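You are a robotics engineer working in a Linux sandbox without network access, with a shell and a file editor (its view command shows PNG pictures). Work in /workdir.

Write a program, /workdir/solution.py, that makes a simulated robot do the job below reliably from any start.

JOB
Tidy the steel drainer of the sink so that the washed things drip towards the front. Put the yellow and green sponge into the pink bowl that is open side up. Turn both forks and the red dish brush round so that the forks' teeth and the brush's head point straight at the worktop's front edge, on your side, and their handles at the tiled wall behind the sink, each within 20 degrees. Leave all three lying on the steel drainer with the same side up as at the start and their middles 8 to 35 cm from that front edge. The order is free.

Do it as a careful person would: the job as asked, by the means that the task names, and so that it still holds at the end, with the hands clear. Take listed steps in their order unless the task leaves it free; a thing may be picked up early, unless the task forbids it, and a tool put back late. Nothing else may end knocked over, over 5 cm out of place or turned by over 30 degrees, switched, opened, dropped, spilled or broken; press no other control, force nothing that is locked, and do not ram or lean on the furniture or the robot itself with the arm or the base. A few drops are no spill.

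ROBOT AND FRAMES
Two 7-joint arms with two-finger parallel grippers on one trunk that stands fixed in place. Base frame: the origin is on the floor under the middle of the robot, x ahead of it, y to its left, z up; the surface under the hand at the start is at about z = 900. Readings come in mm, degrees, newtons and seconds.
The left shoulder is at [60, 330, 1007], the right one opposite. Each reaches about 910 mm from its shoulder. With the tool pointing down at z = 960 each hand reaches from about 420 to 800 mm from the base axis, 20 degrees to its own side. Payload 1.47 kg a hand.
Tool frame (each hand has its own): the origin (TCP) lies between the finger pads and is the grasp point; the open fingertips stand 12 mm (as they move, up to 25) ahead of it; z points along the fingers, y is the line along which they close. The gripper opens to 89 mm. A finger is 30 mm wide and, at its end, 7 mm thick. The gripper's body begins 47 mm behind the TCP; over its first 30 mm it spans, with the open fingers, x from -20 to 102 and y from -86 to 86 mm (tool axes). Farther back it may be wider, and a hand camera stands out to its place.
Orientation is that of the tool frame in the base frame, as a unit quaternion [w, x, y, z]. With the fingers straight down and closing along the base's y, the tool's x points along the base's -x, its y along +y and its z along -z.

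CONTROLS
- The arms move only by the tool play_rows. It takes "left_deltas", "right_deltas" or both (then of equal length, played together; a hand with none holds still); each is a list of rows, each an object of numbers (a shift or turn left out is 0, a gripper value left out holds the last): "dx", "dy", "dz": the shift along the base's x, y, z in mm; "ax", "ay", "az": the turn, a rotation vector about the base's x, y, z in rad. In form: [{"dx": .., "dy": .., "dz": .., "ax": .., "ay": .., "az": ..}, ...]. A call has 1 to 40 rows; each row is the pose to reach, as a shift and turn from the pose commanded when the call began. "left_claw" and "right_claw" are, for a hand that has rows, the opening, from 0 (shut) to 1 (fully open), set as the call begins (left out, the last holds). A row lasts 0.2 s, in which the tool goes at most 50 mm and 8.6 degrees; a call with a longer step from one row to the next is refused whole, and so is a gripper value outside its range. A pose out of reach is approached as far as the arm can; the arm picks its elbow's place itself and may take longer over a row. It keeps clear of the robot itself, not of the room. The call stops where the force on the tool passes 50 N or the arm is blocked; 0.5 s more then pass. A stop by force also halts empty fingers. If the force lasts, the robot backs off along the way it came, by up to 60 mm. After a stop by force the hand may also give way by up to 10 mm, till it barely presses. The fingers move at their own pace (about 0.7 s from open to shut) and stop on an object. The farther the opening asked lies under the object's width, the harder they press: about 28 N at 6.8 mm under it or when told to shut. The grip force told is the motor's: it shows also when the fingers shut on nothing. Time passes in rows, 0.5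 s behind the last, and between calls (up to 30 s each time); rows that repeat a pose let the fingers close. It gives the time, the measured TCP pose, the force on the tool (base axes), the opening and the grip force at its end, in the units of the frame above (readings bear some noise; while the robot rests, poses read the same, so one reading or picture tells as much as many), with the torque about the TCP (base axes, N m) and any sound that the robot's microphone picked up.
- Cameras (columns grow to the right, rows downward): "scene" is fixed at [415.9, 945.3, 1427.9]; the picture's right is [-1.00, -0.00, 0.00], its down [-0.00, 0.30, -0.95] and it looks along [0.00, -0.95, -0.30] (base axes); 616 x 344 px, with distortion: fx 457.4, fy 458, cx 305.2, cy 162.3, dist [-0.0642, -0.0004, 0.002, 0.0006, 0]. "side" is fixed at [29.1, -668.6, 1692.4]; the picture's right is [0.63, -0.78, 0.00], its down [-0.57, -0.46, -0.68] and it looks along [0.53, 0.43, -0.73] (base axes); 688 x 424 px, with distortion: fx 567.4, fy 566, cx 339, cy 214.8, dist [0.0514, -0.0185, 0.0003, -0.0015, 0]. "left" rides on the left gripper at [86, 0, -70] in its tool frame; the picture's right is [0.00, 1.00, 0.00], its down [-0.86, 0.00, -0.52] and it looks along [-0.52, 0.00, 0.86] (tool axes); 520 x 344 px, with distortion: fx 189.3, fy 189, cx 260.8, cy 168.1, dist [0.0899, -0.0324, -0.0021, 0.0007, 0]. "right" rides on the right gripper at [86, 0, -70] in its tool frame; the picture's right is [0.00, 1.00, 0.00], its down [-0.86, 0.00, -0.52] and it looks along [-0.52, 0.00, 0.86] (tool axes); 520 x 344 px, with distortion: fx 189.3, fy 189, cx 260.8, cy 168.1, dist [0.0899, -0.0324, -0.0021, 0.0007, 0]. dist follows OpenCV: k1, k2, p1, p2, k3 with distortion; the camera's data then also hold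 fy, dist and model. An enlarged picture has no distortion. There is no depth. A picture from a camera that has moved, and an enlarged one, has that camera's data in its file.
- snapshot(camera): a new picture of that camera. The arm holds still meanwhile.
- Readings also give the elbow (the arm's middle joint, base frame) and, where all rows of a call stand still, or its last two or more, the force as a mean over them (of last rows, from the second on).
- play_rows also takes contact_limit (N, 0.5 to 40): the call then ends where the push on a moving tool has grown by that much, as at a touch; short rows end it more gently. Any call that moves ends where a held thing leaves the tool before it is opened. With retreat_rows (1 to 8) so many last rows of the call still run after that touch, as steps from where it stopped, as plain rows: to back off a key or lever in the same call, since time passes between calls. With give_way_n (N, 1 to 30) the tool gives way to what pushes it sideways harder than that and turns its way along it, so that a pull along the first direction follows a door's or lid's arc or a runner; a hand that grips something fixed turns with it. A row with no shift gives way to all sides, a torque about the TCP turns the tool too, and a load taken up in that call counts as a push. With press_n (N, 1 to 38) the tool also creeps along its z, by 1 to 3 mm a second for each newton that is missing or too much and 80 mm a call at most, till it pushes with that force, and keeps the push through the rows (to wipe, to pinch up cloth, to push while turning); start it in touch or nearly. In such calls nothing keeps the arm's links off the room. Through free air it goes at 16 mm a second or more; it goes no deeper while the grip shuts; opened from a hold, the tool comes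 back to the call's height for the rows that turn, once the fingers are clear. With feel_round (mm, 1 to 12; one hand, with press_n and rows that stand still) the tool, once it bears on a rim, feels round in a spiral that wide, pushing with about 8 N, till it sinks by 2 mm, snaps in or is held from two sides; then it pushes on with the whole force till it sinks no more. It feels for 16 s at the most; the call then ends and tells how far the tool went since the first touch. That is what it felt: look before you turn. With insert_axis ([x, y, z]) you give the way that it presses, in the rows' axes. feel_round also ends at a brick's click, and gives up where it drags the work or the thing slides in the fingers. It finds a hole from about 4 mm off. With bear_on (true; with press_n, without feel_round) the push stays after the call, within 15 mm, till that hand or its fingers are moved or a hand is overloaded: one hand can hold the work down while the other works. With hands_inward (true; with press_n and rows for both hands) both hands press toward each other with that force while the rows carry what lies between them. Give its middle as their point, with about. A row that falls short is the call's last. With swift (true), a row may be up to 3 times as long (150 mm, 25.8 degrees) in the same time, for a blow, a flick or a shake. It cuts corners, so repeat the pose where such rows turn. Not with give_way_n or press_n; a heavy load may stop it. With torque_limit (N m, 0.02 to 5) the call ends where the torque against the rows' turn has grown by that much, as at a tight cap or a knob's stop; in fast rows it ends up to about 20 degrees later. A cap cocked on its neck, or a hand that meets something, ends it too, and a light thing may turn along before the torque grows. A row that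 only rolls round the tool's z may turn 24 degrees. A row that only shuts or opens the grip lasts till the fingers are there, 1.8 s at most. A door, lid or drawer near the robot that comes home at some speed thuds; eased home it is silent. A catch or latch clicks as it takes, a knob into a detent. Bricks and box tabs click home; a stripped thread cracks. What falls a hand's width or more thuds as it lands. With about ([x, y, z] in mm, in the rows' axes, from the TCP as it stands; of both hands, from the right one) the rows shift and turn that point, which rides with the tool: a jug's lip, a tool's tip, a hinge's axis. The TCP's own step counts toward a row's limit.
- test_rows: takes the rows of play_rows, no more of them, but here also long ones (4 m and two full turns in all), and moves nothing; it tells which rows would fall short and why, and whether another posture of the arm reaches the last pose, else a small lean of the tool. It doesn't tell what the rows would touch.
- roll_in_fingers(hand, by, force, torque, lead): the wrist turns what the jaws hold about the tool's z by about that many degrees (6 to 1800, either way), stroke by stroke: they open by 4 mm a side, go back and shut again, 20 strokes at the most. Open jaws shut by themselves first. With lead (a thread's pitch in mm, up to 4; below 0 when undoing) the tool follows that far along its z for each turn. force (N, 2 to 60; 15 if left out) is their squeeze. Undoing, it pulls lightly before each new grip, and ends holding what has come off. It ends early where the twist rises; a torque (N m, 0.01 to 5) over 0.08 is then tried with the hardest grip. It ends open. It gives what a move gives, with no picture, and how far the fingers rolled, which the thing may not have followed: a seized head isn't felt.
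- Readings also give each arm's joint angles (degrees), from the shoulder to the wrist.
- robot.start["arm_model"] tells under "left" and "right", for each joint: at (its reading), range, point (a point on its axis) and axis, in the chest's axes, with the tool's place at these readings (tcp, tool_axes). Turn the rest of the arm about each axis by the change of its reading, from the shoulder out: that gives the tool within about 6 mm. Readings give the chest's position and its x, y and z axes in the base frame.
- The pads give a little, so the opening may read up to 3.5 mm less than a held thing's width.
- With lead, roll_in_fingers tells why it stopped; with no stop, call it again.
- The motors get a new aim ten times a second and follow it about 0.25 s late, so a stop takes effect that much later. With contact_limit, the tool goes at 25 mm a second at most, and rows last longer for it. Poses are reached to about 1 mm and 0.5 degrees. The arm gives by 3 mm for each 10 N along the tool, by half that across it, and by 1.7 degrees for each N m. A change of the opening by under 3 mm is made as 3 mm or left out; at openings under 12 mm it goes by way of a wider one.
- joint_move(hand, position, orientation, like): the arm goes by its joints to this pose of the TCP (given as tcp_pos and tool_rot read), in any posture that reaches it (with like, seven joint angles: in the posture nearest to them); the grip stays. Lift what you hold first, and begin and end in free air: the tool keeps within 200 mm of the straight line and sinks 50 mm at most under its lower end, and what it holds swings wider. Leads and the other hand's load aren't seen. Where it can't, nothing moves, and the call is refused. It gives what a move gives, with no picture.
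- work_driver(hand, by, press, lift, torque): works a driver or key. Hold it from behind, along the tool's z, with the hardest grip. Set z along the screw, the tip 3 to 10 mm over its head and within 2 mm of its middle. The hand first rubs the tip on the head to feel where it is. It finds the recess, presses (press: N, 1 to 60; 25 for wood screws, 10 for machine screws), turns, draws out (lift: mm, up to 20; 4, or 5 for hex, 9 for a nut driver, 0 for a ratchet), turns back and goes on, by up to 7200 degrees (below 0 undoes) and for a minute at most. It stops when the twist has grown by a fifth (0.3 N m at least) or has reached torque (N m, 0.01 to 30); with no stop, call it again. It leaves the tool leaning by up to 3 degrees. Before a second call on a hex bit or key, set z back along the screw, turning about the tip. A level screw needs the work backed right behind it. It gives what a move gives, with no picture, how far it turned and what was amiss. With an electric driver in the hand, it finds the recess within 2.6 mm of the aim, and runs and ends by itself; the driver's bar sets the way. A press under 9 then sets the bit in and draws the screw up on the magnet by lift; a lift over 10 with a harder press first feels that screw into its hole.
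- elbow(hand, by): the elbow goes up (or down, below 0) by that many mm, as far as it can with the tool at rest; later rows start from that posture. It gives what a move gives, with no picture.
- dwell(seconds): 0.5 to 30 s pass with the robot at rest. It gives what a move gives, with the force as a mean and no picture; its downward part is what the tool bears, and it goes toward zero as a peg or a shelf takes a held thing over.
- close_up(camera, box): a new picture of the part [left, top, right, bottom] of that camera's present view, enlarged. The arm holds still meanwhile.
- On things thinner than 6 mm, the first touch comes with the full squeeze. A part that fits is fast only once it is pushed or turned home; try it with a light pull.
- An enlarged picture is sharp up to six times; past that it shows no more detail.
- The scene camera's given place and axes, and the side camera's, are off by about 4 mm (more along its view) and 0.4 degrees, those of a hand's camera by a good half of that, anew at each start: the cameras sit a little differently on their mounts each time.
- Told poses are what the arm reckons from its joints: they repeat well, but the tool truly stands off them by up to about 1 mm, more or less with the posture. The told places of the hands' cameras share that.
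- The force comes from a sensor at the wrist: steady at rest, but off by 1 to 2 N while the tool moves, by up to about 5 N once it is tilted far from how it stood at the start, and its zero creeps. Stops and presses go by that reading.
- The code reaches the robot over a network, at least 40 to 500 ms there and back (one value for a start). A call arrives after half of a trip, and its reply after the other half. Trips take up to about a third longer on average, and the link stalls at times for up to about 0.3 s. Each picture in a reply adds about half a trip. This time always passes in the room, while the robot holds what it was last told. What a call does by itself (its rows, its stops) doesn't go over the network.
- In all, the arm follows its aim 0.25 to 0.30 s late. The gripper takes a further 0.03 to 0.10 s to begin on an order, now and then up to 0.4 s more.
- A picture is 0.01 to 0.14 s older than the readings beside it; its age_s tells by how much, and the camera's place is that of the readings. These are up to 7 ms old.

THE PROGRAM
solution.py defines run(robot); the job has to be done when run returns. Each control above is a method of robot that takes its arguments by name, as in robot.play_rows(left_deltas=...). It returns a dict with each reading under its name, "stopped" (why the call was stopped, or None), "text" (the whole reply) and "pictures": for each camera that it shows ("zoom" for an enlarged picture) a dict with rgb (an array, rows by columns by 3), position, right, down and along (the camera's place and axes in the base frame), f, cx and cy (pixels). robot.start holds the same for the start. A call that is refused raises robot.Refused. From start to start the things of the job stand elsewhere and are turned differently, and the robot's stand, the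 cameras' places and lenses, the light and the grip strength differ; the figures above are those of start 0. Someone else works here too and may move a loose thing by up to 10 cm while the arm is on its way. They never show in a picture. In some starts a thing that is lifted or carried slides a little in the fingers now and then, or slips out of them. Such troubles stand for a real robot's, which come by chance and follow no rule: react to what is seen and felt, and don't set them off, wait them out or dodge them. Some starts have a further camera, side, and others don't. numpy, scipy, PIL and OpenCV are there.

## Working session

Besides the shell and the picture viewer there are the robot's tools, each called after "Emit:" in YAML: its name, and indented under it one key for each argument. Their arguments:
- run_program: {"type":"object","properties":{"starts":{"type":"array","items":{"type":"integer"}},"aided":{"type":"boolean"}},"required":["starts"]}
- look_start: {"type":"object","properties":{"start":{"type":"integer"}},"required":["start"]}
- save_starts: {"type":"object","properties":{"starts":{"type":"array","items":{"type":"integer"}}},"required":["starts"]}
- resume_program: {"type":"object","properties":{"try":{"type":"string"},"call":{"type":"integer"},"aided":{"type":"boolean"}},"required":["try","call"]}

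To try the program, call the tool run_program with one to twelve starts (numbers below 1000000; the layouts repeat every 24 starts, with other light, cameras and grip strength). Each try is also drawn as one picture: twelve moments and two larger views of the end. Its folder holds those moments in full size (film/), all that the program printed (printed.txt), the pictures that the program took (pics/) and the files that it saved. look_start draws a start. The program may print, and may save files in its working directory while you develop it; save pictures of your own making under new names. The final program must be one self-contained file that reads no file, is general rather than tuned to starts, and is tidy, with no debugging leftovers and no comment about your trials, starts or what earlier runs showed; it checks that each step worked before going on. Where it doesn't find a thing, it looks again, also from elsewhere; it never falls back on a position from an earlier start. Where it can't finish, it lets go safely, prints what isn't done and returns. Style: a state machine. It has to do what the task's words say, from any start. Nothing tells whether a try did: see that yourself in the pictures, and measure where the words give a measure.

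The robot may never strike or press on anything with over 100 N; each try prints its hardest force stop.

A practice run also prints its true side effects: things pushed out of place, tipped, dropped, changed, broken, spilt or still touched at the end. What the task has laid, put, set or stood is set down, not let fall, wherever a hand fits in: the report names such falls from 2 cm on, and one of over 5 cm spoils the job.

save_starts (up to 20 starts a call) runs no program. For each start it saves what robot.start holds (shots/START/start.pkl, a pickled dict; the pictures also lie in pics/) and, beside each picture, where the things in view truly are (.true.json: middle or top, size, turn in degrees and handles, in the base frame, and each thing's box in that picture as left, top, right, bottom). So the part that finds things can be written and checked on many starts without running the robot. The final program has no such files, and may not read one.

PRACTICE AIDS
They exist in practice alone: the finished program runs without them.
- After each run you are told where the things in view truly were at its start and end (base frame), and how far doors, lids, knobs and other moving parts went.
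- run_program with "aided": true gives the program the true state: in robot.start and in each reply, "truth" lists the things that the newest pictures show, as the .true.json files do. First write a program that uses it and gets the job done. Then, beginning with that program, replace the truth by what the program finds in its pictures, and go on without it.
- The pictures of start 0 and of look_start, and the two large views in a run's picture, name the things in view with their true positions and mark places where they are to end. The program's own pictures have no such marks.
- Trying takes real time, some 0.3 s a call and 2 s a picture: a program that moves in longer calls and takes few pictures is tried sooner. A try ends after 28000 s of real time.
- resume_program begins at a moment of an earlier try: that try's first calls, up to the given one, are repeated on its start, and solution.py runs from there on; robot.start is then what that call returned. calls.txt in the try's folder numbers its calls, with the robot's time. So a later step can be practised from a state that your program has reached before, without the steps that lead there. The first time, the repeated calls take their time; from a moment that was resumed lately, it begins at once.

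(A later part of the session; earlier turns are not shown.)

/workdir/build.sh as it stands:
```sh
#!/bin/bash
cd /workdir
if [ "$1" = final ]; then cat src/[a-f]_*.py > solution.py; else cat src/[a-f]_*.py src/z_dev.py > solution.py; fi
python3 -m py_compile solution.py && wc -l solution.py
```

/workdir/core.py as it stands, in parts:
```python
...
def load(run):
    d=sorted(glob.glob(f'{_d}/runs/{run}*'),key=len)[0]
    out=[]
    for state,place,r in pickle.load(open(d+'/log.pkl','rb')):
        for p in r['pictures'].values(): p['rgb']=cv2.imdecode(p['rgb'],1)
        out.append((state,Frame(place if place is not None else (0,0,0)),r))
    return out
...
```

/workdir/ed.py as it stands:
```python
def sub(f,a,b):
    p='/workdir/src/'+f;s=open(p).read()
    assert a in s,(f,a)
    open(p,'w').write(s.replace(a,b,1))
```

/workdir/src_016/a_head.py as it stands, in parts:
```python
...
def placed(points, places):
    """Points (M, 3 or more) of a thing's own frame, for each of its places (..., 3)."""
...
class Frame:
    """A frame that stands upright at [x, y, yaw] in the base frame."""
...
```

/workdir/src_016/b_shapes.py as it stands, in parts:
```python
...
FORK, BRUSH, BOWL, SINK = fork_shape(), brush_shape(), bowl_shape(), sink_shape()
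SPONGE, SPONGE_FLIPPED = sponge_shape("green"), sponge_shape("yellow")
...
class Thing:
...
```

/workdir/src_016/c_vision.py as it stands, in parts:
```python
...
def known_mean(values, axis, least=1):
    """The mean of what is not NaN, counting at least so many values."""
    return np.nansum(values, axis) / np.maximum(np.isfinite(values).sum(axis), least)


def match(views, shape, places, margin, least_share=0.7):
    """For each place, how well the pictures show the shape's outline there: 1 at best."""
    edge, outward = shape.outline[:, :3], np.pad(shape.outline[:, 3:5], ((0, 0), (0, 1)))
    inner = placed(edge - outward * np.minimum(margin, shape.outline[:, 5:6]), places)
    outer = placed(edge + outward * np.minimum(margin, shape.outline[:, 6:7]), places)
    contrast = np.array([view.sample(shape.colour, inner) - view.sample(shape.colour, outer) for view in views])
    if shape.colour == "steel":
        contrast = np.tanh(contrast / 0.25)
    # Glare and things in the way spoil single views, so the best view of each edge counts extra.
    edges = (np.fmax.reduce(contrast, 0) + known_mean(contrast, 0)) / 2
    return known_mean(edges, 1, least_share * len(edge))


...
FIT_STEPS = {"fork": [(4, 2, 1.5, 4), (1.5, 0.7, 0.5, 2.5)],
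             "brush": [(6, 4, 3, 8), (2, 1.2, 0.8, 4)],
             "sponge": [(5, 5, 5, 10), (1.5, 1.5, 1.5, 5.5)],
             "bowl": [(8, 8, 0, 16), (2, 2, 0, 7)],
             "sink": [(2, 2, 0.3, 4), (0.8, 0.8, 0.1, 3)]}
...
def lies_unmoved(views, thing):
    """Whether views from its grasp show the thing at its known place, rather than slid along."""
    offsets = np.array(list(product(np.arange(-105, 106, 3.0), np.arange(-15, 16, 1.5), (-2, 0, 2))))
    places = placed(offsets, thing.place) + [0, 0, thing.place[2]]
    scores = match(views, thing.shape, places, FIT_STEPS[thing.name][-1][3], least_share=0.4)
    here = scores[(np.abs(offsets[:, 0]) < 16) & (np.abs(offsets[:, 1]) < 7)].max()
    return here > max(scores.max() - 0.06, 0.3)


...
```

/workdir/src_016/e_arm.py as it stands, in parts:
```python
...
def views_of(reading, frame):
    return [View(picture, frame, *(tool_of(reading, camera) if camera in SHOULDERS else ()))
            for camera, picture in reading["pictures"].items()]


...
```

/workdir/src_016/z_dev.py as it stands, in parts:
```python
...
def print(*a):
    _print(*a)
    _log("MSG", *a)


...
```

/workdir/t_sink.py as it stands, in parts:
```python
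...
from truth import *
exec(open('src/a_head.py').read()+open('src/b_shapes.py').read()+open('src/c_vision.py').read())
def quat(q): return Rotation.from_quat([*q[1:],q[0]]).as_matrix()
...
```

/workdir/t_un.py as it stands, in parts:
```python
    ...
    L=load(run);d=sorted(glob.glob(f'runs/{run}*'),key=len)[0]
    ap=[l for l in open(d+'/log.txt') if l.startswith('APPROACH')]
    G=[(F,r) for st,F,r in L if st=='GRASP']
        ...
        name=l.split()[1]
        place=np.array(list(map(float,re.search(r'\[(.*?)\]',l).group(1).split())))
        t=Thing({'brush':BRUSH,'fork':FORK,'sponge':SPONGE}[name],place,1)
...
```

View /workdir/view/un.png

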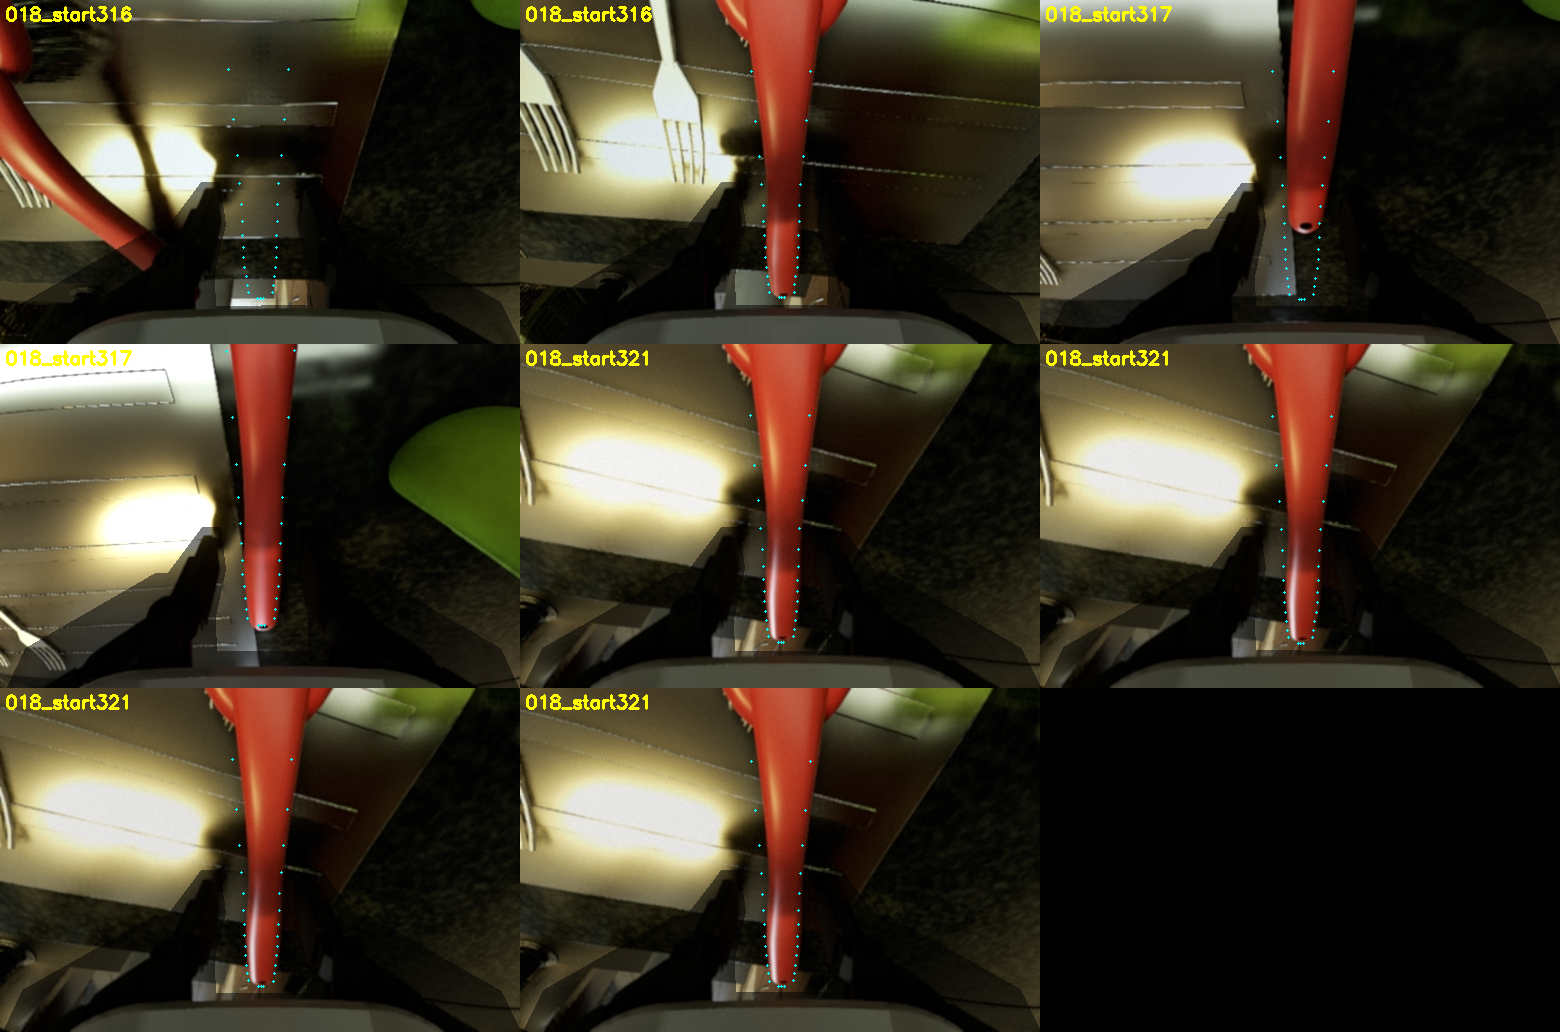

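```bash
cd /workdir && cat t_slid.py; ls runs/*/slid.pkl
python3 - <<'E'
from ed import sub
sub('c_vision.py','''def match(views, shape, places, margin, least_share=0.7):
    """For each place, how well the pictures show the shape's outline there: 1 at best."""
    edge, outward''','''def edges_shown(views, shape, places, margin):
    """For each place and each point of the shape's outline, how well it shows: 1 at best, NaN if hidden."""
    edge, outward''')
sub('c_vision.py','''    edges = (np.fmax.reduce(contrast, 0) + known_mean(contrast, 0)) / 2
    return known_mean(edges, 1, least_share * len(edge))
''','''    return (np.fmax.reduce(contrast, 0) + known_mean(contrast, 0)) / 2


def match(views, shape, places, margin, least_share=0.7):
    """For each place, how well the pictures show the shape's outline there: 1 at best."""
    return known_mean(edges_shown(views, shape, places, margin), 1, least_share * len(shape.outline))
''')
E
cat > t_un2.py <<'E'
from core import *
import re,sys
offsets = np.array(list(product(np.arange(-105, 106, 3.0), np.arange(-15, 16, 1.5), (-2, 0, 2))))
m=(np.abs(offsets[:, 0]) < 16) & (np.abs(offsets[:, 1]) < 7)
def E(views,thing):
    places = placed(offsets, thing.place) + [0, 0, thing.place[2]]
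    return edges_shown(views, thing.shape, places, FIT_STEPS[thing.name][-1][3])
SH={'brush':BRUSH,'fork':FORK,'sponge':SPONGE}
D=[]
for d in sorted(glob.glob('runs/01[6-9]*')+glob.glob('runs/02*')):
    if not os.path.exists(d+'/log.pkl'): continue
    run=os.path.basename(d);L=load(run)
    lines=[l for l in open(d+'/log.txt') if l.startswith(('APPROACH','MSG GRASP'))]
    ap=[(l,i+1<len(lines) and 'moved' in lines[i+1]) for i,l in enumerate(lines) if l.startswith('APPROACH')]
    G=[(F,r) for st,F,r in L if st=='GRASP']
    if len(ap)!=len(G): print('skip',run);continue
    for (l,moved),(F,r) in zip(ap,G):
        name=l.split()[1]
        place=np.array(list(map(float,re.search(r'\[(.*?)\]',l).group(1).split())))
        D.append((run,name,999 if moved and '321' not in run else 0,E(views_of(r,F),Thing(SH[name],place,1))))
for f in glob.glob('runs/*/slid.pkl'):
    for name,place,along,F,r in pickle.load(open(f,'rb')):
        D.append((f.split('/')[1]+'exp',name,along,E(views_of(r,Frame(F)),Thing(SH[name],place,1))))
pickle.dump(D,open('view/un.pkl','wb'))
E
python3 t_un2.py; cat > t_un3.py <<'E'
from core import *
exec(open('t_un2.py').read().split("def E")[0].split("import re,sys")[1])
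D=pickle.load(open('view/un.pkl','rb'))
np.set_printoptions(precision=2)
for c in (0.3,0.4,0.5):
  print('c',c)
  for name in ('brush','fork','sponge'):
    R={}
    for run,n,al,e in D:
        if n!=name: continue
        s=np.nansum(e-c,1)
        R.setdefault(al,[]).append((s.max()-s[m].max(),s[m].max()))
    for al in sorted(R):
        a=np.array(R[al])
        print('  ',name,al,len(a),'lead',np.sort(a[:,0])[::-1][:6] if al==0 else a[:,0],'here',np.sort(a[:,1])[:5] if al==0 else a[:,1])
E
python3 t_un3.py
```

```text
from core import *
from t_last import cases
import time
SHP={'fork':FORK,'brush':BRUSH,'sponge':SPONGE}
def allcases():
    for name,place,along,fp,r in pickle.load(open('runs/015_start104/slid.pkl','rb')):
        yield 'exp%+d'%along,Thing(SHP[name],place,1),views_of(r,Frame(fp))
    yield from cases('runs/01[46-9]_start*')
def ends_shape(shape):
    o=shape.outline
    return replace(shape,outline=o[np.abs(o[:,3])==1])
if __name__=='__main__':
  rows=[]
  for n,t,v in allcases():
    t0=time.time()
    offs=np.array(list(product(np.arange(-105,106,3.0),np.arange(-15,16,1.5),(-2,0,2))))
    pl=placed(offs,t.place)+[0,0,t.place[2]]
    m=FIT_STEPS[t.name][-1][3]
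    sc=match(v,t.shape,pl,m,0.4)
    near=(np.abs(offs[:,0])<16)&(np.abs(offs[:,1])<7);far=np.abs(offs[:,0])>24
    e=match(v,ends_shape(t.shape),pl[near],15,0.3)
    rows.append((t.name,n,sc[near].max(),sc[far].max(),offs[sc.argmax()],e.max(),match(v,ends_shape(t.shape),[pl[near][sc[near].argmax()]],20,0.3)[0],time.time()-t0))
  for r in sorted(rows,key=lambda r:r[0]): print('%-7s%-14s near %.2f far %.2f'%r[:4],'d %+.2f'%(r[2]-r[3]),r[4],'ends %.2f %.2f  %.2fs'%r[5:])
runs/015_start104/slid.pkl
c 0.3
   brush -90 2 lead [6.72 5.9 ] here [6.3 7.4]
   brush -60 2 lead [3.89 4.31] here [11.28 10.39]
   brush -35 2 lead [0.6 2.7] here [15.3 13.4]
   brush 0 34 lead [0.05 0.   0.   0.   0.   0.  ] here [13.06 13.19 13.33 13.49 15.38]
   brush 35 2 lead [7.66 3.94] here [15.82 13.4 ]
   brush 60 2 lead [8.45 6.66] here [11.85 11.78]
   brush 90 2 lead [5.05 6.58] here [7.43 9.52]
   brush 999 3 lead [4.5 4.5 6.8] here [-7.8 -7.8  5.3]
   fork -90 1 lead [15.28] here [2.14]
   fork -60 4 lead [12.72 24.37 21.72 16.7 ] here [ 7.87  6.15 -0.3   2.93]
   fork -35 3 lead [12.86 18.74 15.44] here [11.53  8.9  10.25]
   fork 0 59 lead [0. 0. 0. 0. 0. 0.] here [14.91 18.83 19.19 21.77 24.21]
   fork 35 4 lead [18.87 11.99 19.53 13.95] here [15.08 14.43 10.46 11.25]
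   fork 60 3 lead [22.27 18.76  6.67] here [6.94 8.89 9.84]
   fork 90 2 lead [26.11  7.42] here [-1.74  7.89]
   sponge -60 1 lead [4.77] here [2.92]
   sponge -35 1 lead [5.32] here [3.08]
   sponge 0 29 lead [0. 0. 0. 0. 0. 0.] here [6.8  7.29 7.54 7.9  7.94]
   sponge 35 1 lead [7.7] here [2.1]
   sponge 60 1 lead [7.6] here [0.8]
c 0.4
   brush -90 2 lead [7.72 6.2 ] here [3.4 5.2]
   brush -60 2 lead [4.49 4.41] here [8.38 8.19]
   brush -35 2 lead [0.8 2.6] here [12.4 11.2]
   brush 0 34 lead [0. 0. 0. 0. 0. 0.] here [10.16 10.29 10.43 10.59 13.09]
   brush 35 2 lead [7.26 3.54] here [12.82 11.2 ]
   brush 60 2 lead [8.55 6.16] here [8.85 9.58]
   brush 90 2 lead [6.25 6.48] here [4.43 7.32]
   brush 999 3 lead [6.  6.  7.8] here [-10.4 -10.4   2.4]
   fork -90 1 lead [17.78] here [-2.86]
   fork -60 4 lead [14.42 25.01 22.92 17.1 ] here [ 3.07  1.01 -4.6  -1.77]
   fork -35 3 lead [13.66 19.54 15.84] here [6.73 4.1  4.85]
   fork 0 59 lead [0. 0. 0. 0. 0. 0.] here [10.11 15.49 15.73 18.57 18.89]
   fork 35 4 lead [19.07 12.88 20.03 14.53] here [9.68 9.35 5.06 6.77]
   fork 60 3 lead [22.77 19.86  8.07] here [2.14 3.49 5.04]
   fork 90 2 lead [27.41  9.22] here [-6.54  2.99]
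   sponge -60 1 lead [4.87] here [1.72]
   sponge -35 1 lead [5.52] here [1.68]
   sponge 0 29 lead [0. 0. 0. 0. 0. 0.] here [5.4  5.99 6.22 6.5  6.54]
   sponge 35 1 lead [7.6] here [0.8]
   sponge 60 1 lead [7.8] here [-0.6]
c 0.5
   brush -90 2 lead [8.72 6.5 ] here [0.5 3. ]
   brush -60 2 lead [5.09 4.51] here [5.48 5.99]
   brush -35 2 lead [1.04 2.5 ] here [9.5 9. ]
   brush 0 34 lead [0. 0. 0. 0. 0. 0.] here [ 7.26  7.39  7.53  7.69 10.45]
   brush 35 2 lead [6.86 3.14] here [9.82 9.  ]
   brush 60 2 lead [8.65 5.66] here [5.85 7.38]
   brush 90 2 lead [7.45 6.38] here [1.43 5.12]
   brush 999 3 lead [7.5  7.5  8.99] here [-13.  -13.   -0.5]
   fork -90 1 lead [20.28] here [-7.86]
   fork -60 4 lead [16.21 25.41 24.12 17.81] here [-1.73 -3.89 -8.9  -6.47]
   fork -35 3 lead [14.46 20.34 16.24] here [ 1.93 -0.7  -0.55]
   fork 0 59 lead [0. 0. 0. 0. 0. 0.] here [ 5.31 11.79 12.63 13.89 14.2 ]
   fork 35 4 lead [19.27 13.58 20.53 14.93] here [ 4.28  4.45 -0.34  2.47]
   fork 60 3 lead [23.27 20.96  9.47] here [-2.66 -1.91  0.24]
   fork 90 2 lead [28.71 11.02] here [-11.34  -1.91]
   sponge -60 1 lead [4.97] here [0.52]
   sponge -35 1 lead [5.72] here [0.28]
   sponge 0 29 lead [0. 0. 0. 0. 0. 0.] here [4.   4.69 4.92 5.1  5.14]
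   sponge 35 1 lead [7.5] here [-0.5]
   sponge 60 1 lead [8.] here [-2.]
```

```bash
cd /workdir && python3 - <<'E'
from ed import sub
sub('c_vision.py','''    scores = match(views, thing.shape, places, FIT_STEPS[thing.name][-1][3], least_share=0.4)
    here = scores[(np.abs(offsets[:, 0]) < 16) & (np.abs(offsets[:, 1]) < 7)].max()
    return here > max(scores.max() - 0.06, 0.3)''','''    votes = np.nansum(edges_shown(views, thing.shape, places, FIT_STEPS[thing.name][-1][3]) - 0.3, 1)
    here = votes[(np.abs(offsets[:, 0]) < 16) & (np.abs(offsets[:, 1]) < 7)].max()
    return here > max(votes.max() - 2, 0)''')
E
./build.sh
```

```text
1205 solution.py
```

Emit:
run_program:
  starts: [324,325,326,327,328,329,330,331,332,333,334,335]

```text
start 324: the program ran to its end; ended at 198 s after 131 calls; force stops 0; side effects: none; picture: runs/019_start324/film.png
truly, at the start (base frame, mm): sponge middle [370.0, -268.0, 918.0]; mixing bowl middle [661.0, -504.0, 940.0], turned 130.0 degrees; fork middle [410.0, -185.0, 906.0], turned -90.0 degrees; steel drainer top [450.0, -320.0, 902.0], turned -90.0 degrees; fork middle [400.0, -350.0, 906.0], turned -90.0 degrees; dish brush middle [338.0, -498.0, 921.0], turned 48.0 degrees; dish soap bottle middle [489.0, -540.0, 1000.0], turned -90.0 degrees
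truly, at the end (base frame, mm): sponge middle [658.0, -499.0, 939.0]; mixing bowl middle [661.0, -504.0, 940.0], turned 130.0 degrees; fork middle [433.0, -213.0, 906.0], turned 89.0 degrees; steel drainer top [450.0, -320.0, 902.0], turned -90.0 degrees; fork middle [432.0, -283.0, 906.0], turned 90.0 degrees; dish brush middle [430.0, -384.0, 922.0], turned 180.0 degrees; kitchen sink tap spout middle [682.0, 342.0, 1174.0], turned to 0.0 degrees (shut 0.0, open 60.0); plug middle [754.0, -70.0, 918.0], turned -90.0 degrees; filter tap lever middle [799.0, -206.0, 985.0], turned to -0.0 degrees (shut 0.0, open 60.0); water bottle middle [776.0, 110.0, 1045.0], turned -90.0 degrees; dish soap bottle middle [489.0, -540.0, 1000.0], turned -90.0 degrees
truly, parts that move: kitchen sink tap spout turns from 0 (shut) to 60 (open) degrees: 0 at the start, 0 to 0 on the way, 0 at the end; filter tap lever turns from 0 (shut) to 60 (open) degrees: -0 at the start, -0 to -0 on the way, -0 at the end; worktop lamp switch turns from -7 (shut) to 7 (open) degrees: 7 at the start, 7 to 7 on the way, 7 at the end
The drainer is tidy.

start 325: the program ran to its end; ended at 307 s after 172 calls; force stops 0; side effects: none; picture: runs/019_start325/film.png
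truly, at the start (base frame, mm): sponge middle [380.0, -267.0, 917.0]; mixing bowl middle [779.0, -437.0, 941.0], turned -7.0 degrees; fork middle [472.0, -185.0, 906.0], turned -90.0 degrees; steel drainer top [550.0, -320.0, 902.0], turned -90.0 degrees; fork middle [462.0, -350.0, 906.0], turned -90.0 degrees; dish brush middle [441.0, -430.0, 921.0], turned 0.0 degrees; dish soap bottle middle [551.0, -540.0, 1000.0], turned -90.0 degrees
truly, at the end (base frame, mm): sponge middle [795.0, -438.0, 940.0]; mixing bowl middle [779.0, -437.0, 941.0], turned -7.0 degrees; fork middle [546.0, -208.0, 906.0], turned 90.0 degrees; steel drainer top [550.0, -320.0, 902.0], turned -90.0 degrees; fork middle [546.0, -277.0, 906.0], turned 90.0 degrees; dish brush middle [546.0, -377.0, 922.0], turned 179.0 degrees; dish soap bottle middle [551.0, -540.0, 1000.0], turned -90.0 degrees
truly, parts that move: filter tap lever turns from 0 (shut) to 60 (open) degrees: -0 at the start, -0 to -0 on the way, -0 at the end; worktop lamp switch turns from -7 (shut) to 7 (open) degrees: 7 at the start, 7 to 7 on the way, 7 at the end; pan cupboard door turns from 0 (shut) to 100 (open) degrees: 0 at the start, 0 to 0 on the way, 0 at the end
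GRASP: the fingers met something on their way to the brush
The drainer is tidy.

start 326: the program ran to its end; ended at 221 s after 125 calls; force stops 0; side effects: none; picture: runs/019_start326/film.png
truly, at the start (base frame, mm): sponge middle [378.0, -262.0, 918.0]; mixing bowl middle [659.0, -387.0, 941.0], turned -94.0 degrees; fork middle [425.0, -185.0, 906.0], turned -90.0 degrees; steel drainer top [450.0, -320.0, 902.0], turned -90.0 degrees; fork middle [443.0, -367.0, 906.0], turned -90.0 degrees; dish brush middle [394.0, -430.0, 921.0], turned 0.0 degrees; dish soap bottle middle [504.0, -540.0, 1000.0], turned -90.0 degrees
truly, at the end (base frame, mm): sponge middle [660.0, -388.0, 940.0]; mixing bowl middle [659.0, -387.0, 941.0], turned -94.0 degrees; fork middle [441.0, -214.0, 906.0], turned 90.0 degrees; steel drainer top [450.0, -320.0, 902.0], turned -90.0 degrees; fork middle [441.0, -285.0, 906.0], turned 90.0 degrees; dish brush middle [395.0, -386.0, 922.0], turned -180.0 degrees; kitchen sink tap spout middle [682.0, 342.0, 1174.0], turned to 0.0 degrees (shut 0.0, open 60.0); plug middle [754.0, -70.0, 918.0], turned -90.0 degrees; filter tap lever middle [799.0, -206.0, 985.0], turned to -0.0 degrees (shut 0.0, open 60.0); water bottle middle [776.0, 110.0, 1045.0], turned -90.0 degrees; dish soap bottle middle [504.0, -540.0, 1000.0], turned -90.0 degrees
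truly, parts that move: kitchen sink tap spout turns from 0 (shut) to 60 (open) degrees: 0 at the start, 0 to 0 on the way, 0 at the end; filter tap lever turns from 0 (shut) to 60 (open) degrees: -0 at the start, -0 to -0 on the way, -0 at the end; worktop lamp switch turns from -7 (shut) to 7 (open) degrees: 7 at the start, 7 to 7 on the way, 7 at the end
The drainer is tidy.

start 327: the program ran to its end; ended at 253 s after 139 calls; force stops 0; side effects: none; picture: runs/019_start327/film.png
truly, at the start (base frame, mm): sponge middle [425.0, -214.0, 918.0]; mixing bowl middle [845.0, -305.0, 941.0], turned 41.0 degrees; fork middle [479.0, -135.0, 906.0], turned -90.0 degrees; steel drainer top [550.0, -270.0, 902.0], turned -90.0 degrees; fork middle [469.0, -300.0, 906.0], turned -90.0 degrees; dish brush middle [448.0, -380.0, 921.0], turned 0.0 degrees; dish soap bottle middle [558.0, -490.0, 1000.0], turned -90.0 degrees
truly, at the end (base frame, mm): sponge middle [871.0, -304.0, 946.0]; mixing bowl middle [845.0, -305.0, 941.0], turned 41.0 degrees; fork middle [541.0, -161.0, 906.0], turned 90.0 degrees; steel drainer top [550.0, -270.0, 902.0], turned -90.0 degrees; fork middle [541.0, -231.0, 906.0], turned 90.0 degrees; dish brush middle [539.0, -311.0, 922.0], turned 178.0 degrees; plug middle [854.0, -20.0, 918.0], turned -90.0 degrees; filter tap lever middle [899.0, -156.0, 985.0], turned to -0.0 degrees (shut 0.0, open 60.0); water bottle middle [876.0, 160.0, 1045.0], turned -90.0 degrees; dish soap bottle middle [558.0, -490.0, 1000.0], turned -90.0 degrees
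truly, parts that move: filter tap lever turns from 0 (shut) to 60 (open) degrees: -0 at the start, -0 to -0 on the way, -0 at the end; worktop lamp switch turns from -7 (shut) to 7 (open) degrees: 7 at the start, 7 to 7 on the way, 7 at the end; pan cupboard door turns from 0 (shut) to 100 (open) degrees: 0 at the start, 0 to 0 on the way, 0 at the end
GRASP: the brush has been moved
The drainer is tidy.

start 328: the program ran to its end; ended at 183 s after 122 calls; force stops 0; side effects: none; picture: runs/019_start328/film.png
truly, at the start (base frame, mm): sponge middle [569.0, -225.0, 918.0]; mixing bowl middle [788.0, -308.0, 941.0], turned -30.0 degrees; fork middle [446.0, -135.0, 906.0], turned -90.0 degrees; steel drainer top [500.0, -270.0, 902.0], turned -90.0 degrees; fork middle [469.0, -311.0, 906.0], turned -89.0 degrees; dish brush middle [415.0, -380.0, 921.0], turned 0.0 degrees; dish soap bottle middle [525.0, -490.0, 1000.0], turned -90.0 degrees
truly, at the end (base frame, mm): sponge middle [795.0, -306.0, 939.0]; mixing bowl middle [787.0, -308.0, 941.0], turned -30.0 degrees; fork middle [489.0, -164.0, 906.0], turned 90.0 degrees; steel drainer top [500.0, -270.0, 902.0], turned -90.0 degrees; fork middle [494.0, -247.0, 906.0], turned 89.0 degrees; dish brush middle [463.0, -345.0, 922.0], turned 179.0 degrees; plug middle [804.0, -20.0, 918.0], turned -90.0 degrees; filter tap lever middle [849.0, -156.0, 985.0], turned to -0.0 degrees (shut 0.0, open 60.0); kitchen sink tap spout middle [732.0, 392.0, 1174.0], turned to 0.0 degrees (shut 0.0, open 60.0); water bottle middle [826.0, 160.0, 1045.0], turned -90.0 degrees; dish soap bottle middle [525.0, -490.0, 1000.0], turned -90.0 degrees
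truly, parts that move: kitchen sink tap spout turns from 0 (shut) to 60 (open) degrees: 0 at the start, 0 to 0 on the way, 0 at the end; filter tap lever turns from 0 (shut) to 60 (open) degrees: -0 at the start, -0 to -0 on the way, -0 at the end; worktop lamp switch turns from -7 (shut) to 7 (open) degrees: 7 at the start, 7 to 7 on the way, 7 at the end
The drainer is tidy.

start 329: the program ran to its end; ended at 193 s after 116 calls; force stops 0; side effects: none; picture: runs/019_start329/film.png
truly, at the start (base frame, mm): sponge middle [549.0, -293.0, 918.0]; mixing bowl middle [789.0, -438.0, 941.0], turned 3.0 degrees; fork middle [483.0, -146.0, 907.0], turned 56.0 degrees; steel drainer top [500.0, -270.0, 902.0], turned -90.0 degrees; fork middle [501.0, -366.0, 906.0], turned -90.0 degrees; dish brush middle [480.0, -448.0, 920.0], turned 0.0 degrees; dish soap bottle middle [590.0, -556.0, 1000.0], turned -90.0 degrees
truly, at the end (base frame, mm): sponge middle [803.0, -439.0, 939.0]; mixing bowl middle [789.0, -438.0, 941.0], turned 3.0 degrees; fork middle [487.0, -161.0, 906.0], turned 89.0 degrees; steel drainer top [500.0, -270.0, 902.0], turned -90.0 degrees; fork middle [486.0, -231.0, 906.0], turned 90.0 degrees; dish brush middle [487.0, -354.0, 922.0], turned -178.0 degrees; plug middle [804.0, -20.0, 918.0], turned -90.0 degrees; filter tap lever middle [849.0, -156.0, 985.0], turned to -0.0 degrees (shut 0.0, open 60.0); kitchen sink tap spout middle [732.0, 392.0, 1174.0], turned to 0.0 degrees (shut 0.0, open 60.0); water bottle middle [826.0, 160.0, 1045.0], turned -90.0 degrees
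truly, parts that move: kitchen sink tap spout turns from 0 (shut) to 60 (open) degrees: 0 at the start, 0 to 0 on the way, 0 at the end; filter tap lever turns from 0 (shut) to 60 (open) degrees: -0 at the start, -0 to -0 on the way, -0 at the end; worktop lamp switch turns from -7 (shut) to 7 (open) degrees: 7 at the start, 7 to 7 on the way, 7 at the end
The drainer is tidy.

start 330: the program ran to its end; ended at 181 s after 123 calls; force stops 0; side effects: none; picture: runs/019_start330/film.png
truly, at the start (base frame, mm): sponge middle [402.0, -287.0, 918.0]; mixing bowl middle [749.0, -378.0, 941.0], turned 99.0 degrees; fork middle [522.0, -185.0, 906.0], turned -90.0 degrees; steel drainer top [550.0, -320.0, 902.0], turned -90.0 degrees; fork middle [512.0, -350.0, 906.0], turned -90.0 degrees; dish brush middle [491.0, -430.0, 921.0], turned 0.0 degrees; dish soap bottle middle [601.0, -540.0, 1000.0], turned -90.0 degrees
truly, at the end (base frame, mm): sponge middle [759.0, -377.0, 938.0]; mixing bowl middle [749.0, -378.0, 941.0], turned 99.0 degrees; fork middle [540.0, -213.0, 906.0], turned 90.0 degrees; steel drainer top [550.0, -320.0, 902.0], turned -90.0 degrees; fork middle [542.0, -283.0, 906.0], turned 90.0 degrees; dish brush middle [497.0, -393.0, 922.0], turned 180.0 degrees; plug middle [854.0, -70.0, 918.0], turned -90.0 degrees; filter tap lever middle [899.0, -206.0, 985.0], turned to -0.0 degrees (shut 0.0, open 60.0); water bottle middle [876.0, 110.0, 1045.0], turned -90.0 degrees; dish soap bottle middle [601.0, -540.0, 1000.0], turned -90.0 degrees
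truly, parts that move: filter tap lever turns from 0 (shut) to 60 (open) degrees: -0 at the start, -0 to -0 on the way, -0 at the end; pan cupboard door turns from 0 (shut) to 100 (open) degrees: 0 at the start, 0 to 0 on the way, 0 at the end; worktop lamp switch turns from -7 (shut) to 7 (open) degrees: 7 at the start, 7 to 7 on the way, 7 at the end
The drainer is tidy.

start 331: the program ran to its end; ended at 184 s after 118 calls; force stops 0; side effects: none; picture: runs/019_start331/film.png
truly, at the start (base frame, mm): sponge middle [516.0, -335.0, 918.0]; mixing bowl middle [804.0, -362.0, 941.0], turned 36.0 degrees; fork middle [473.0, -195.0, 906.0], turned -82.0 degrees; steel drainer top [500.0, -320.0, 902.0], turned -90.0 degrees; fork middle [501.0, -402.0, 906.0], turned -90.0 degrees; dish brush middle [480.0, -482.0, 922.0], turned 0.0 degrees; dish soap bottle middle [590.0, -592.0, 1000.0], turned -90.0 degrees
truly, at the end (base frame, mm): sponge middle [818.0, -362.0, 938.0]; mixing bowl middle [804.0, -362.0, 941.0], turned 36.0 degrees; fork middle [490.0, -212.0, 906.0], turned 90.0 degrees; steel drainer top [500.0, -320.0, 902.0], turned -90.0 degrees; fork middle [486.0, -283.0, 906.0], turned 90.0 degrees; dish brush middle [496.0, -393.0, 922.0], turned 180.0 degrees; plug middle [804.0, -70.0, 918.0], turned -90.0 degrees; filter tap lever middle [849.0, -206.0, 985.0], turned to -0.0 degrees (shut 0.0, open 60.0); kitchen sink tap spout middle [732.0, 342.0, 1174.0], turned to 0.0 degrees (shut 0.0, open 60.0); water bottle middle [826.0, 110.0, 1045.0], turned -90.0 degrees
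truly, parts that move: kitchen sink tap spout turns from 0 (shut) to 60 (open) degrees: 0 at the start, 0 to 0 on the way, 0 at the end; filter tap lever turns from 0 (shut) to 60 (open) degrees: -0 at the start, -0 to -0 on the way, -0 at the end; worktop lamp switch turns from -7 (shut) to 7 (open) degrees: 7 at the start, 7 to 7 on the way, 7 at the end
The drainer is tidy.

start 332: the program ran to its end; ended at 223 s after 118 calls; force stops 0; side effects: none; picture: runs/019_start332/film.png
truly, at the start (base frame, mm): sponge middle [403.0, -270.0, 918.0]; mixing bowl middle [835.0, -393.0, 941.0], turned -33.0 degrees; fork middle [494.0, -185.0, 906.0], turned -90.0 degrees; steel drainer top [550.0, -320.0, 902.0], turned -90.0 degrees; fork middle [558.0, -337.0, 906.0], turned -86.0 degrees; dish brush middle [561.0, -433.0, 922.0], turned -11.0 degrees; dish soap bottle middle [573.0, -540.0, 1000.0], turned -90.0 degrees
truly, at the end (base frame, mm): sponge middle [863.0, -391.0, 947.0]; mixing bowl middle [835.0, -393.0, 941.0], turned -33.0 degrees; fork middle [542.0, -215.0, 906.0], turned 90.0 degrees; steel drainer top [550.0, -320.0, 902.0], turned -90.0 degrees; fork middle [543.0, -285.0, 906.0], turned 90.0 degrees; dish brush middle [543.0, -385.0, 922.0], turned -180.0 degrees; plug middle [854.0, -70.0, 918.0], turned -90.0 degrees; filter tap lever middle [899.0, -206.0, 985.0], turned to -0.0 degrees (shut 0.0, open 60.0); water bottle middle [876.0, 110.0, 1045.0], turned -90.0 degrees; dish soap bottle middle [573.0, -540.0, 1000.0], turned -90.0 degrees
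truly, parts that move: filter tap lever turns from 0 (shut) to 60 (open) degrees: -0 at the start, -0 to -0 on the way, -0 at the end; worktop lamp switch turns from -7 (shut) to 7 (open) degrees: 7 at the start, 7 to 7 on the way, 7 at the end
The drainer is tidy.

start 333: the program ran to its end; ended at 223 s after 138 calls; force stops 0; side effects: none; picture: runs/019_start333/film.png
truly, at the start (base frame, mm): sponge middle [674.0, 290.0, 918.0]; mixing bowl middle [853.0, 389.0, 941.0], turned 108.0 degrees; fork middle [562.0, 301.0, 906.0], turned -45.0 degrees; steel drainer top [686.0, 234.0, 902.0], turned -45.0 degrees; fork middle [672.0, 177.0, 906.0], turned -45.0 degrees; dish brush middle [713.0, 105.0, 921.0], turned 45.0 degrees
truly, at the end (base frame, mm): sponge middle [877.0, 402.0, 946.0]; mixing bowl middle [853.0, 389.0, 941.0], turned 108.0 degrees; fork middle [600.0, 299.0, 906.0], turned 135.0 degrees; steel drainer top [686.0, 234.0, 902.0], turned -45.0 degrees; fork middle [649.0, 249.0, 906.0], turned 135.0 degrees; dish brush middle [645.0, 146.0, 920.0], turned -134.0 degrees; plug middle [724.0, 625.0, 918.0], turned -45.0 degrees; filter tap lever middle [852.0, 561.0, 985.0], turned to -0.0 degrees (shut 0.0, open 60.0); water bottle middle [612.0, 768.0, 1045.0], turned -45.0 degrees; dish soap bottle middle [869.0, 106.0, 1000.0], turned -45.0 degrees
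truly, parts that move: filter tap lever turns from 0 (shut) to 60 (open) degrees: -0 at the start, -0 to -0 on the way, -0 at the end
GRASP: the brush has been moved
The drainer is tidy.

start 334: the program ran to its end; ended at 255 s after 145 calls; force stops 0; side effects: none; picture: runs/019_start334/film.png
truly, at the start (base frame, mm): sponge middle [451.0, -205.0, 918.0]; mixing bowl middle [761.0, -439.0, 941.0], turned -4.0 degrees; fork middle [489.0, -135.0, 906.0], turned -90.0 degrees; steel drainer top [500.0, -270.0, 902.0], turned -90.0 degrees; fork middle [479.0, -300.0, 906.0], turned -90.0 degrees; dish brush middle [458.0, -380.0, 922.0], turned 0.0 degrees; dish soap bottle middle [568.0, -490.0, 1000.0], turned -90.0 degrees
truly, at the end (base frame, mm): sponge middle [777.0, -437.0, 939.0]; mixing bowl middle [761.0, -439.0, 941.0], turned -4.0 degrees; fork middle [491.0, -162.0, 906.0], turned 90.0 degrees; steel drainer top [500.0, -270.0, 902.0], turned -90.0 degrees; fork middle [490.0, -232.0, 906.0], turned 89.0 degrees; dish brush middle [492.0, -354.0, 922.0], turned 179.0 degrees; plug middle [804.0, -20.0, 918.0], turned -90.0 degrees; filter tap lever middle [849.0, -156.0, 985.0], turned to -0.0 degrees (shut 0.0, open 60.0); kitchen sink tap spout middle [732.0, 392.0, 1174.0], turned to 0.0 degrees (shut 0.0, open 60.0); water bottle middle [826.0, 160.0, 1045.0], turned -90.0 degrees; dish soap bottle middle [568.0, -490.0, 1000.0], turned -90.0 degrees
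truly, parts that move: kitchen sink tap spout turns from 0 (shut) to 60 (open) degrees: 0 at the start, 0 to 0 on the way, 0 at the end; filter tap lever turns from 0 (shut) to 60 (open) degrees: -0 at the start, -0 to -0 on the way, -0 at the end; worktop lamp switch turns from -7 (shut) to 7 (open) degrees: 7 at the start, 7 to 7 on the way, 7 at the end
GRASP: the brush has been moved
The drainer is tidy.

start 335: the program ran to its end; ended at 205 s after 125 calls; force stops 0; side effects: none; picture: runs/019_start335/film.png
truly, at the start (base frame, mm): sponge middle [687.0, -216.0, 918.0]; mixing bowl middle [837.0, -435.0, 941.0], turned -20.0 degrees; fork middle [538.0, -135.0, 906.0], turned -90.0 degrees; steel drainer top [550.0, -270.0, 902.0], turned -90.0 degrees; fork middle [528.0, -300.0, 906.0], turned -90.0 degrees; dish brush middle [507.0, -380.0, 922.0], turned 0.0 degrees; dish soap bottle middle [617.0, -490.0, 1000.0], turned -90.0 degrees
truly, at the end (base frame, mm): sponge middle [856.0, -443.0, 942.0]; mixing bowl middle [837.0, -435.0, 941.0], turned -20.0 degrees; fork middle [541.0, -162.0, 906.0], turned 90.0 degrees; steel drainer top [550.0, -270.0, 902.0], turned -90.0 degrees; fork middle [539.0, -233.0, 906.0], turned 90.0 degrees; dish brush middle [539.0, -354.0, 922.0], turned 179.0 degrees; plug middle [854.0, -20.0, 918.0], turned -90.0 degrees; filter tap lever middle [899.0, -156.0, 985.0], turned to -0.0 degrees (shut 0.0, open 60.0); water bottle middle [876.0, 160.0, 1045.0], turned -90.0 degrees; dish soap bottle middle [617.0, -490.0, 1000.0], turned -90.0 degrees
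truly, parts that move: filter tap lever turns from 0 (shut) to 60 (open) degrees: -0 at the start, -0 to -0 on the way, -0 at the end; worktop lamp switch turns from -7 (shut) to 7 (open) degrees: 7 at the start, 7 to 7 on the way, 7 at the end
The drainer is tidy.
```

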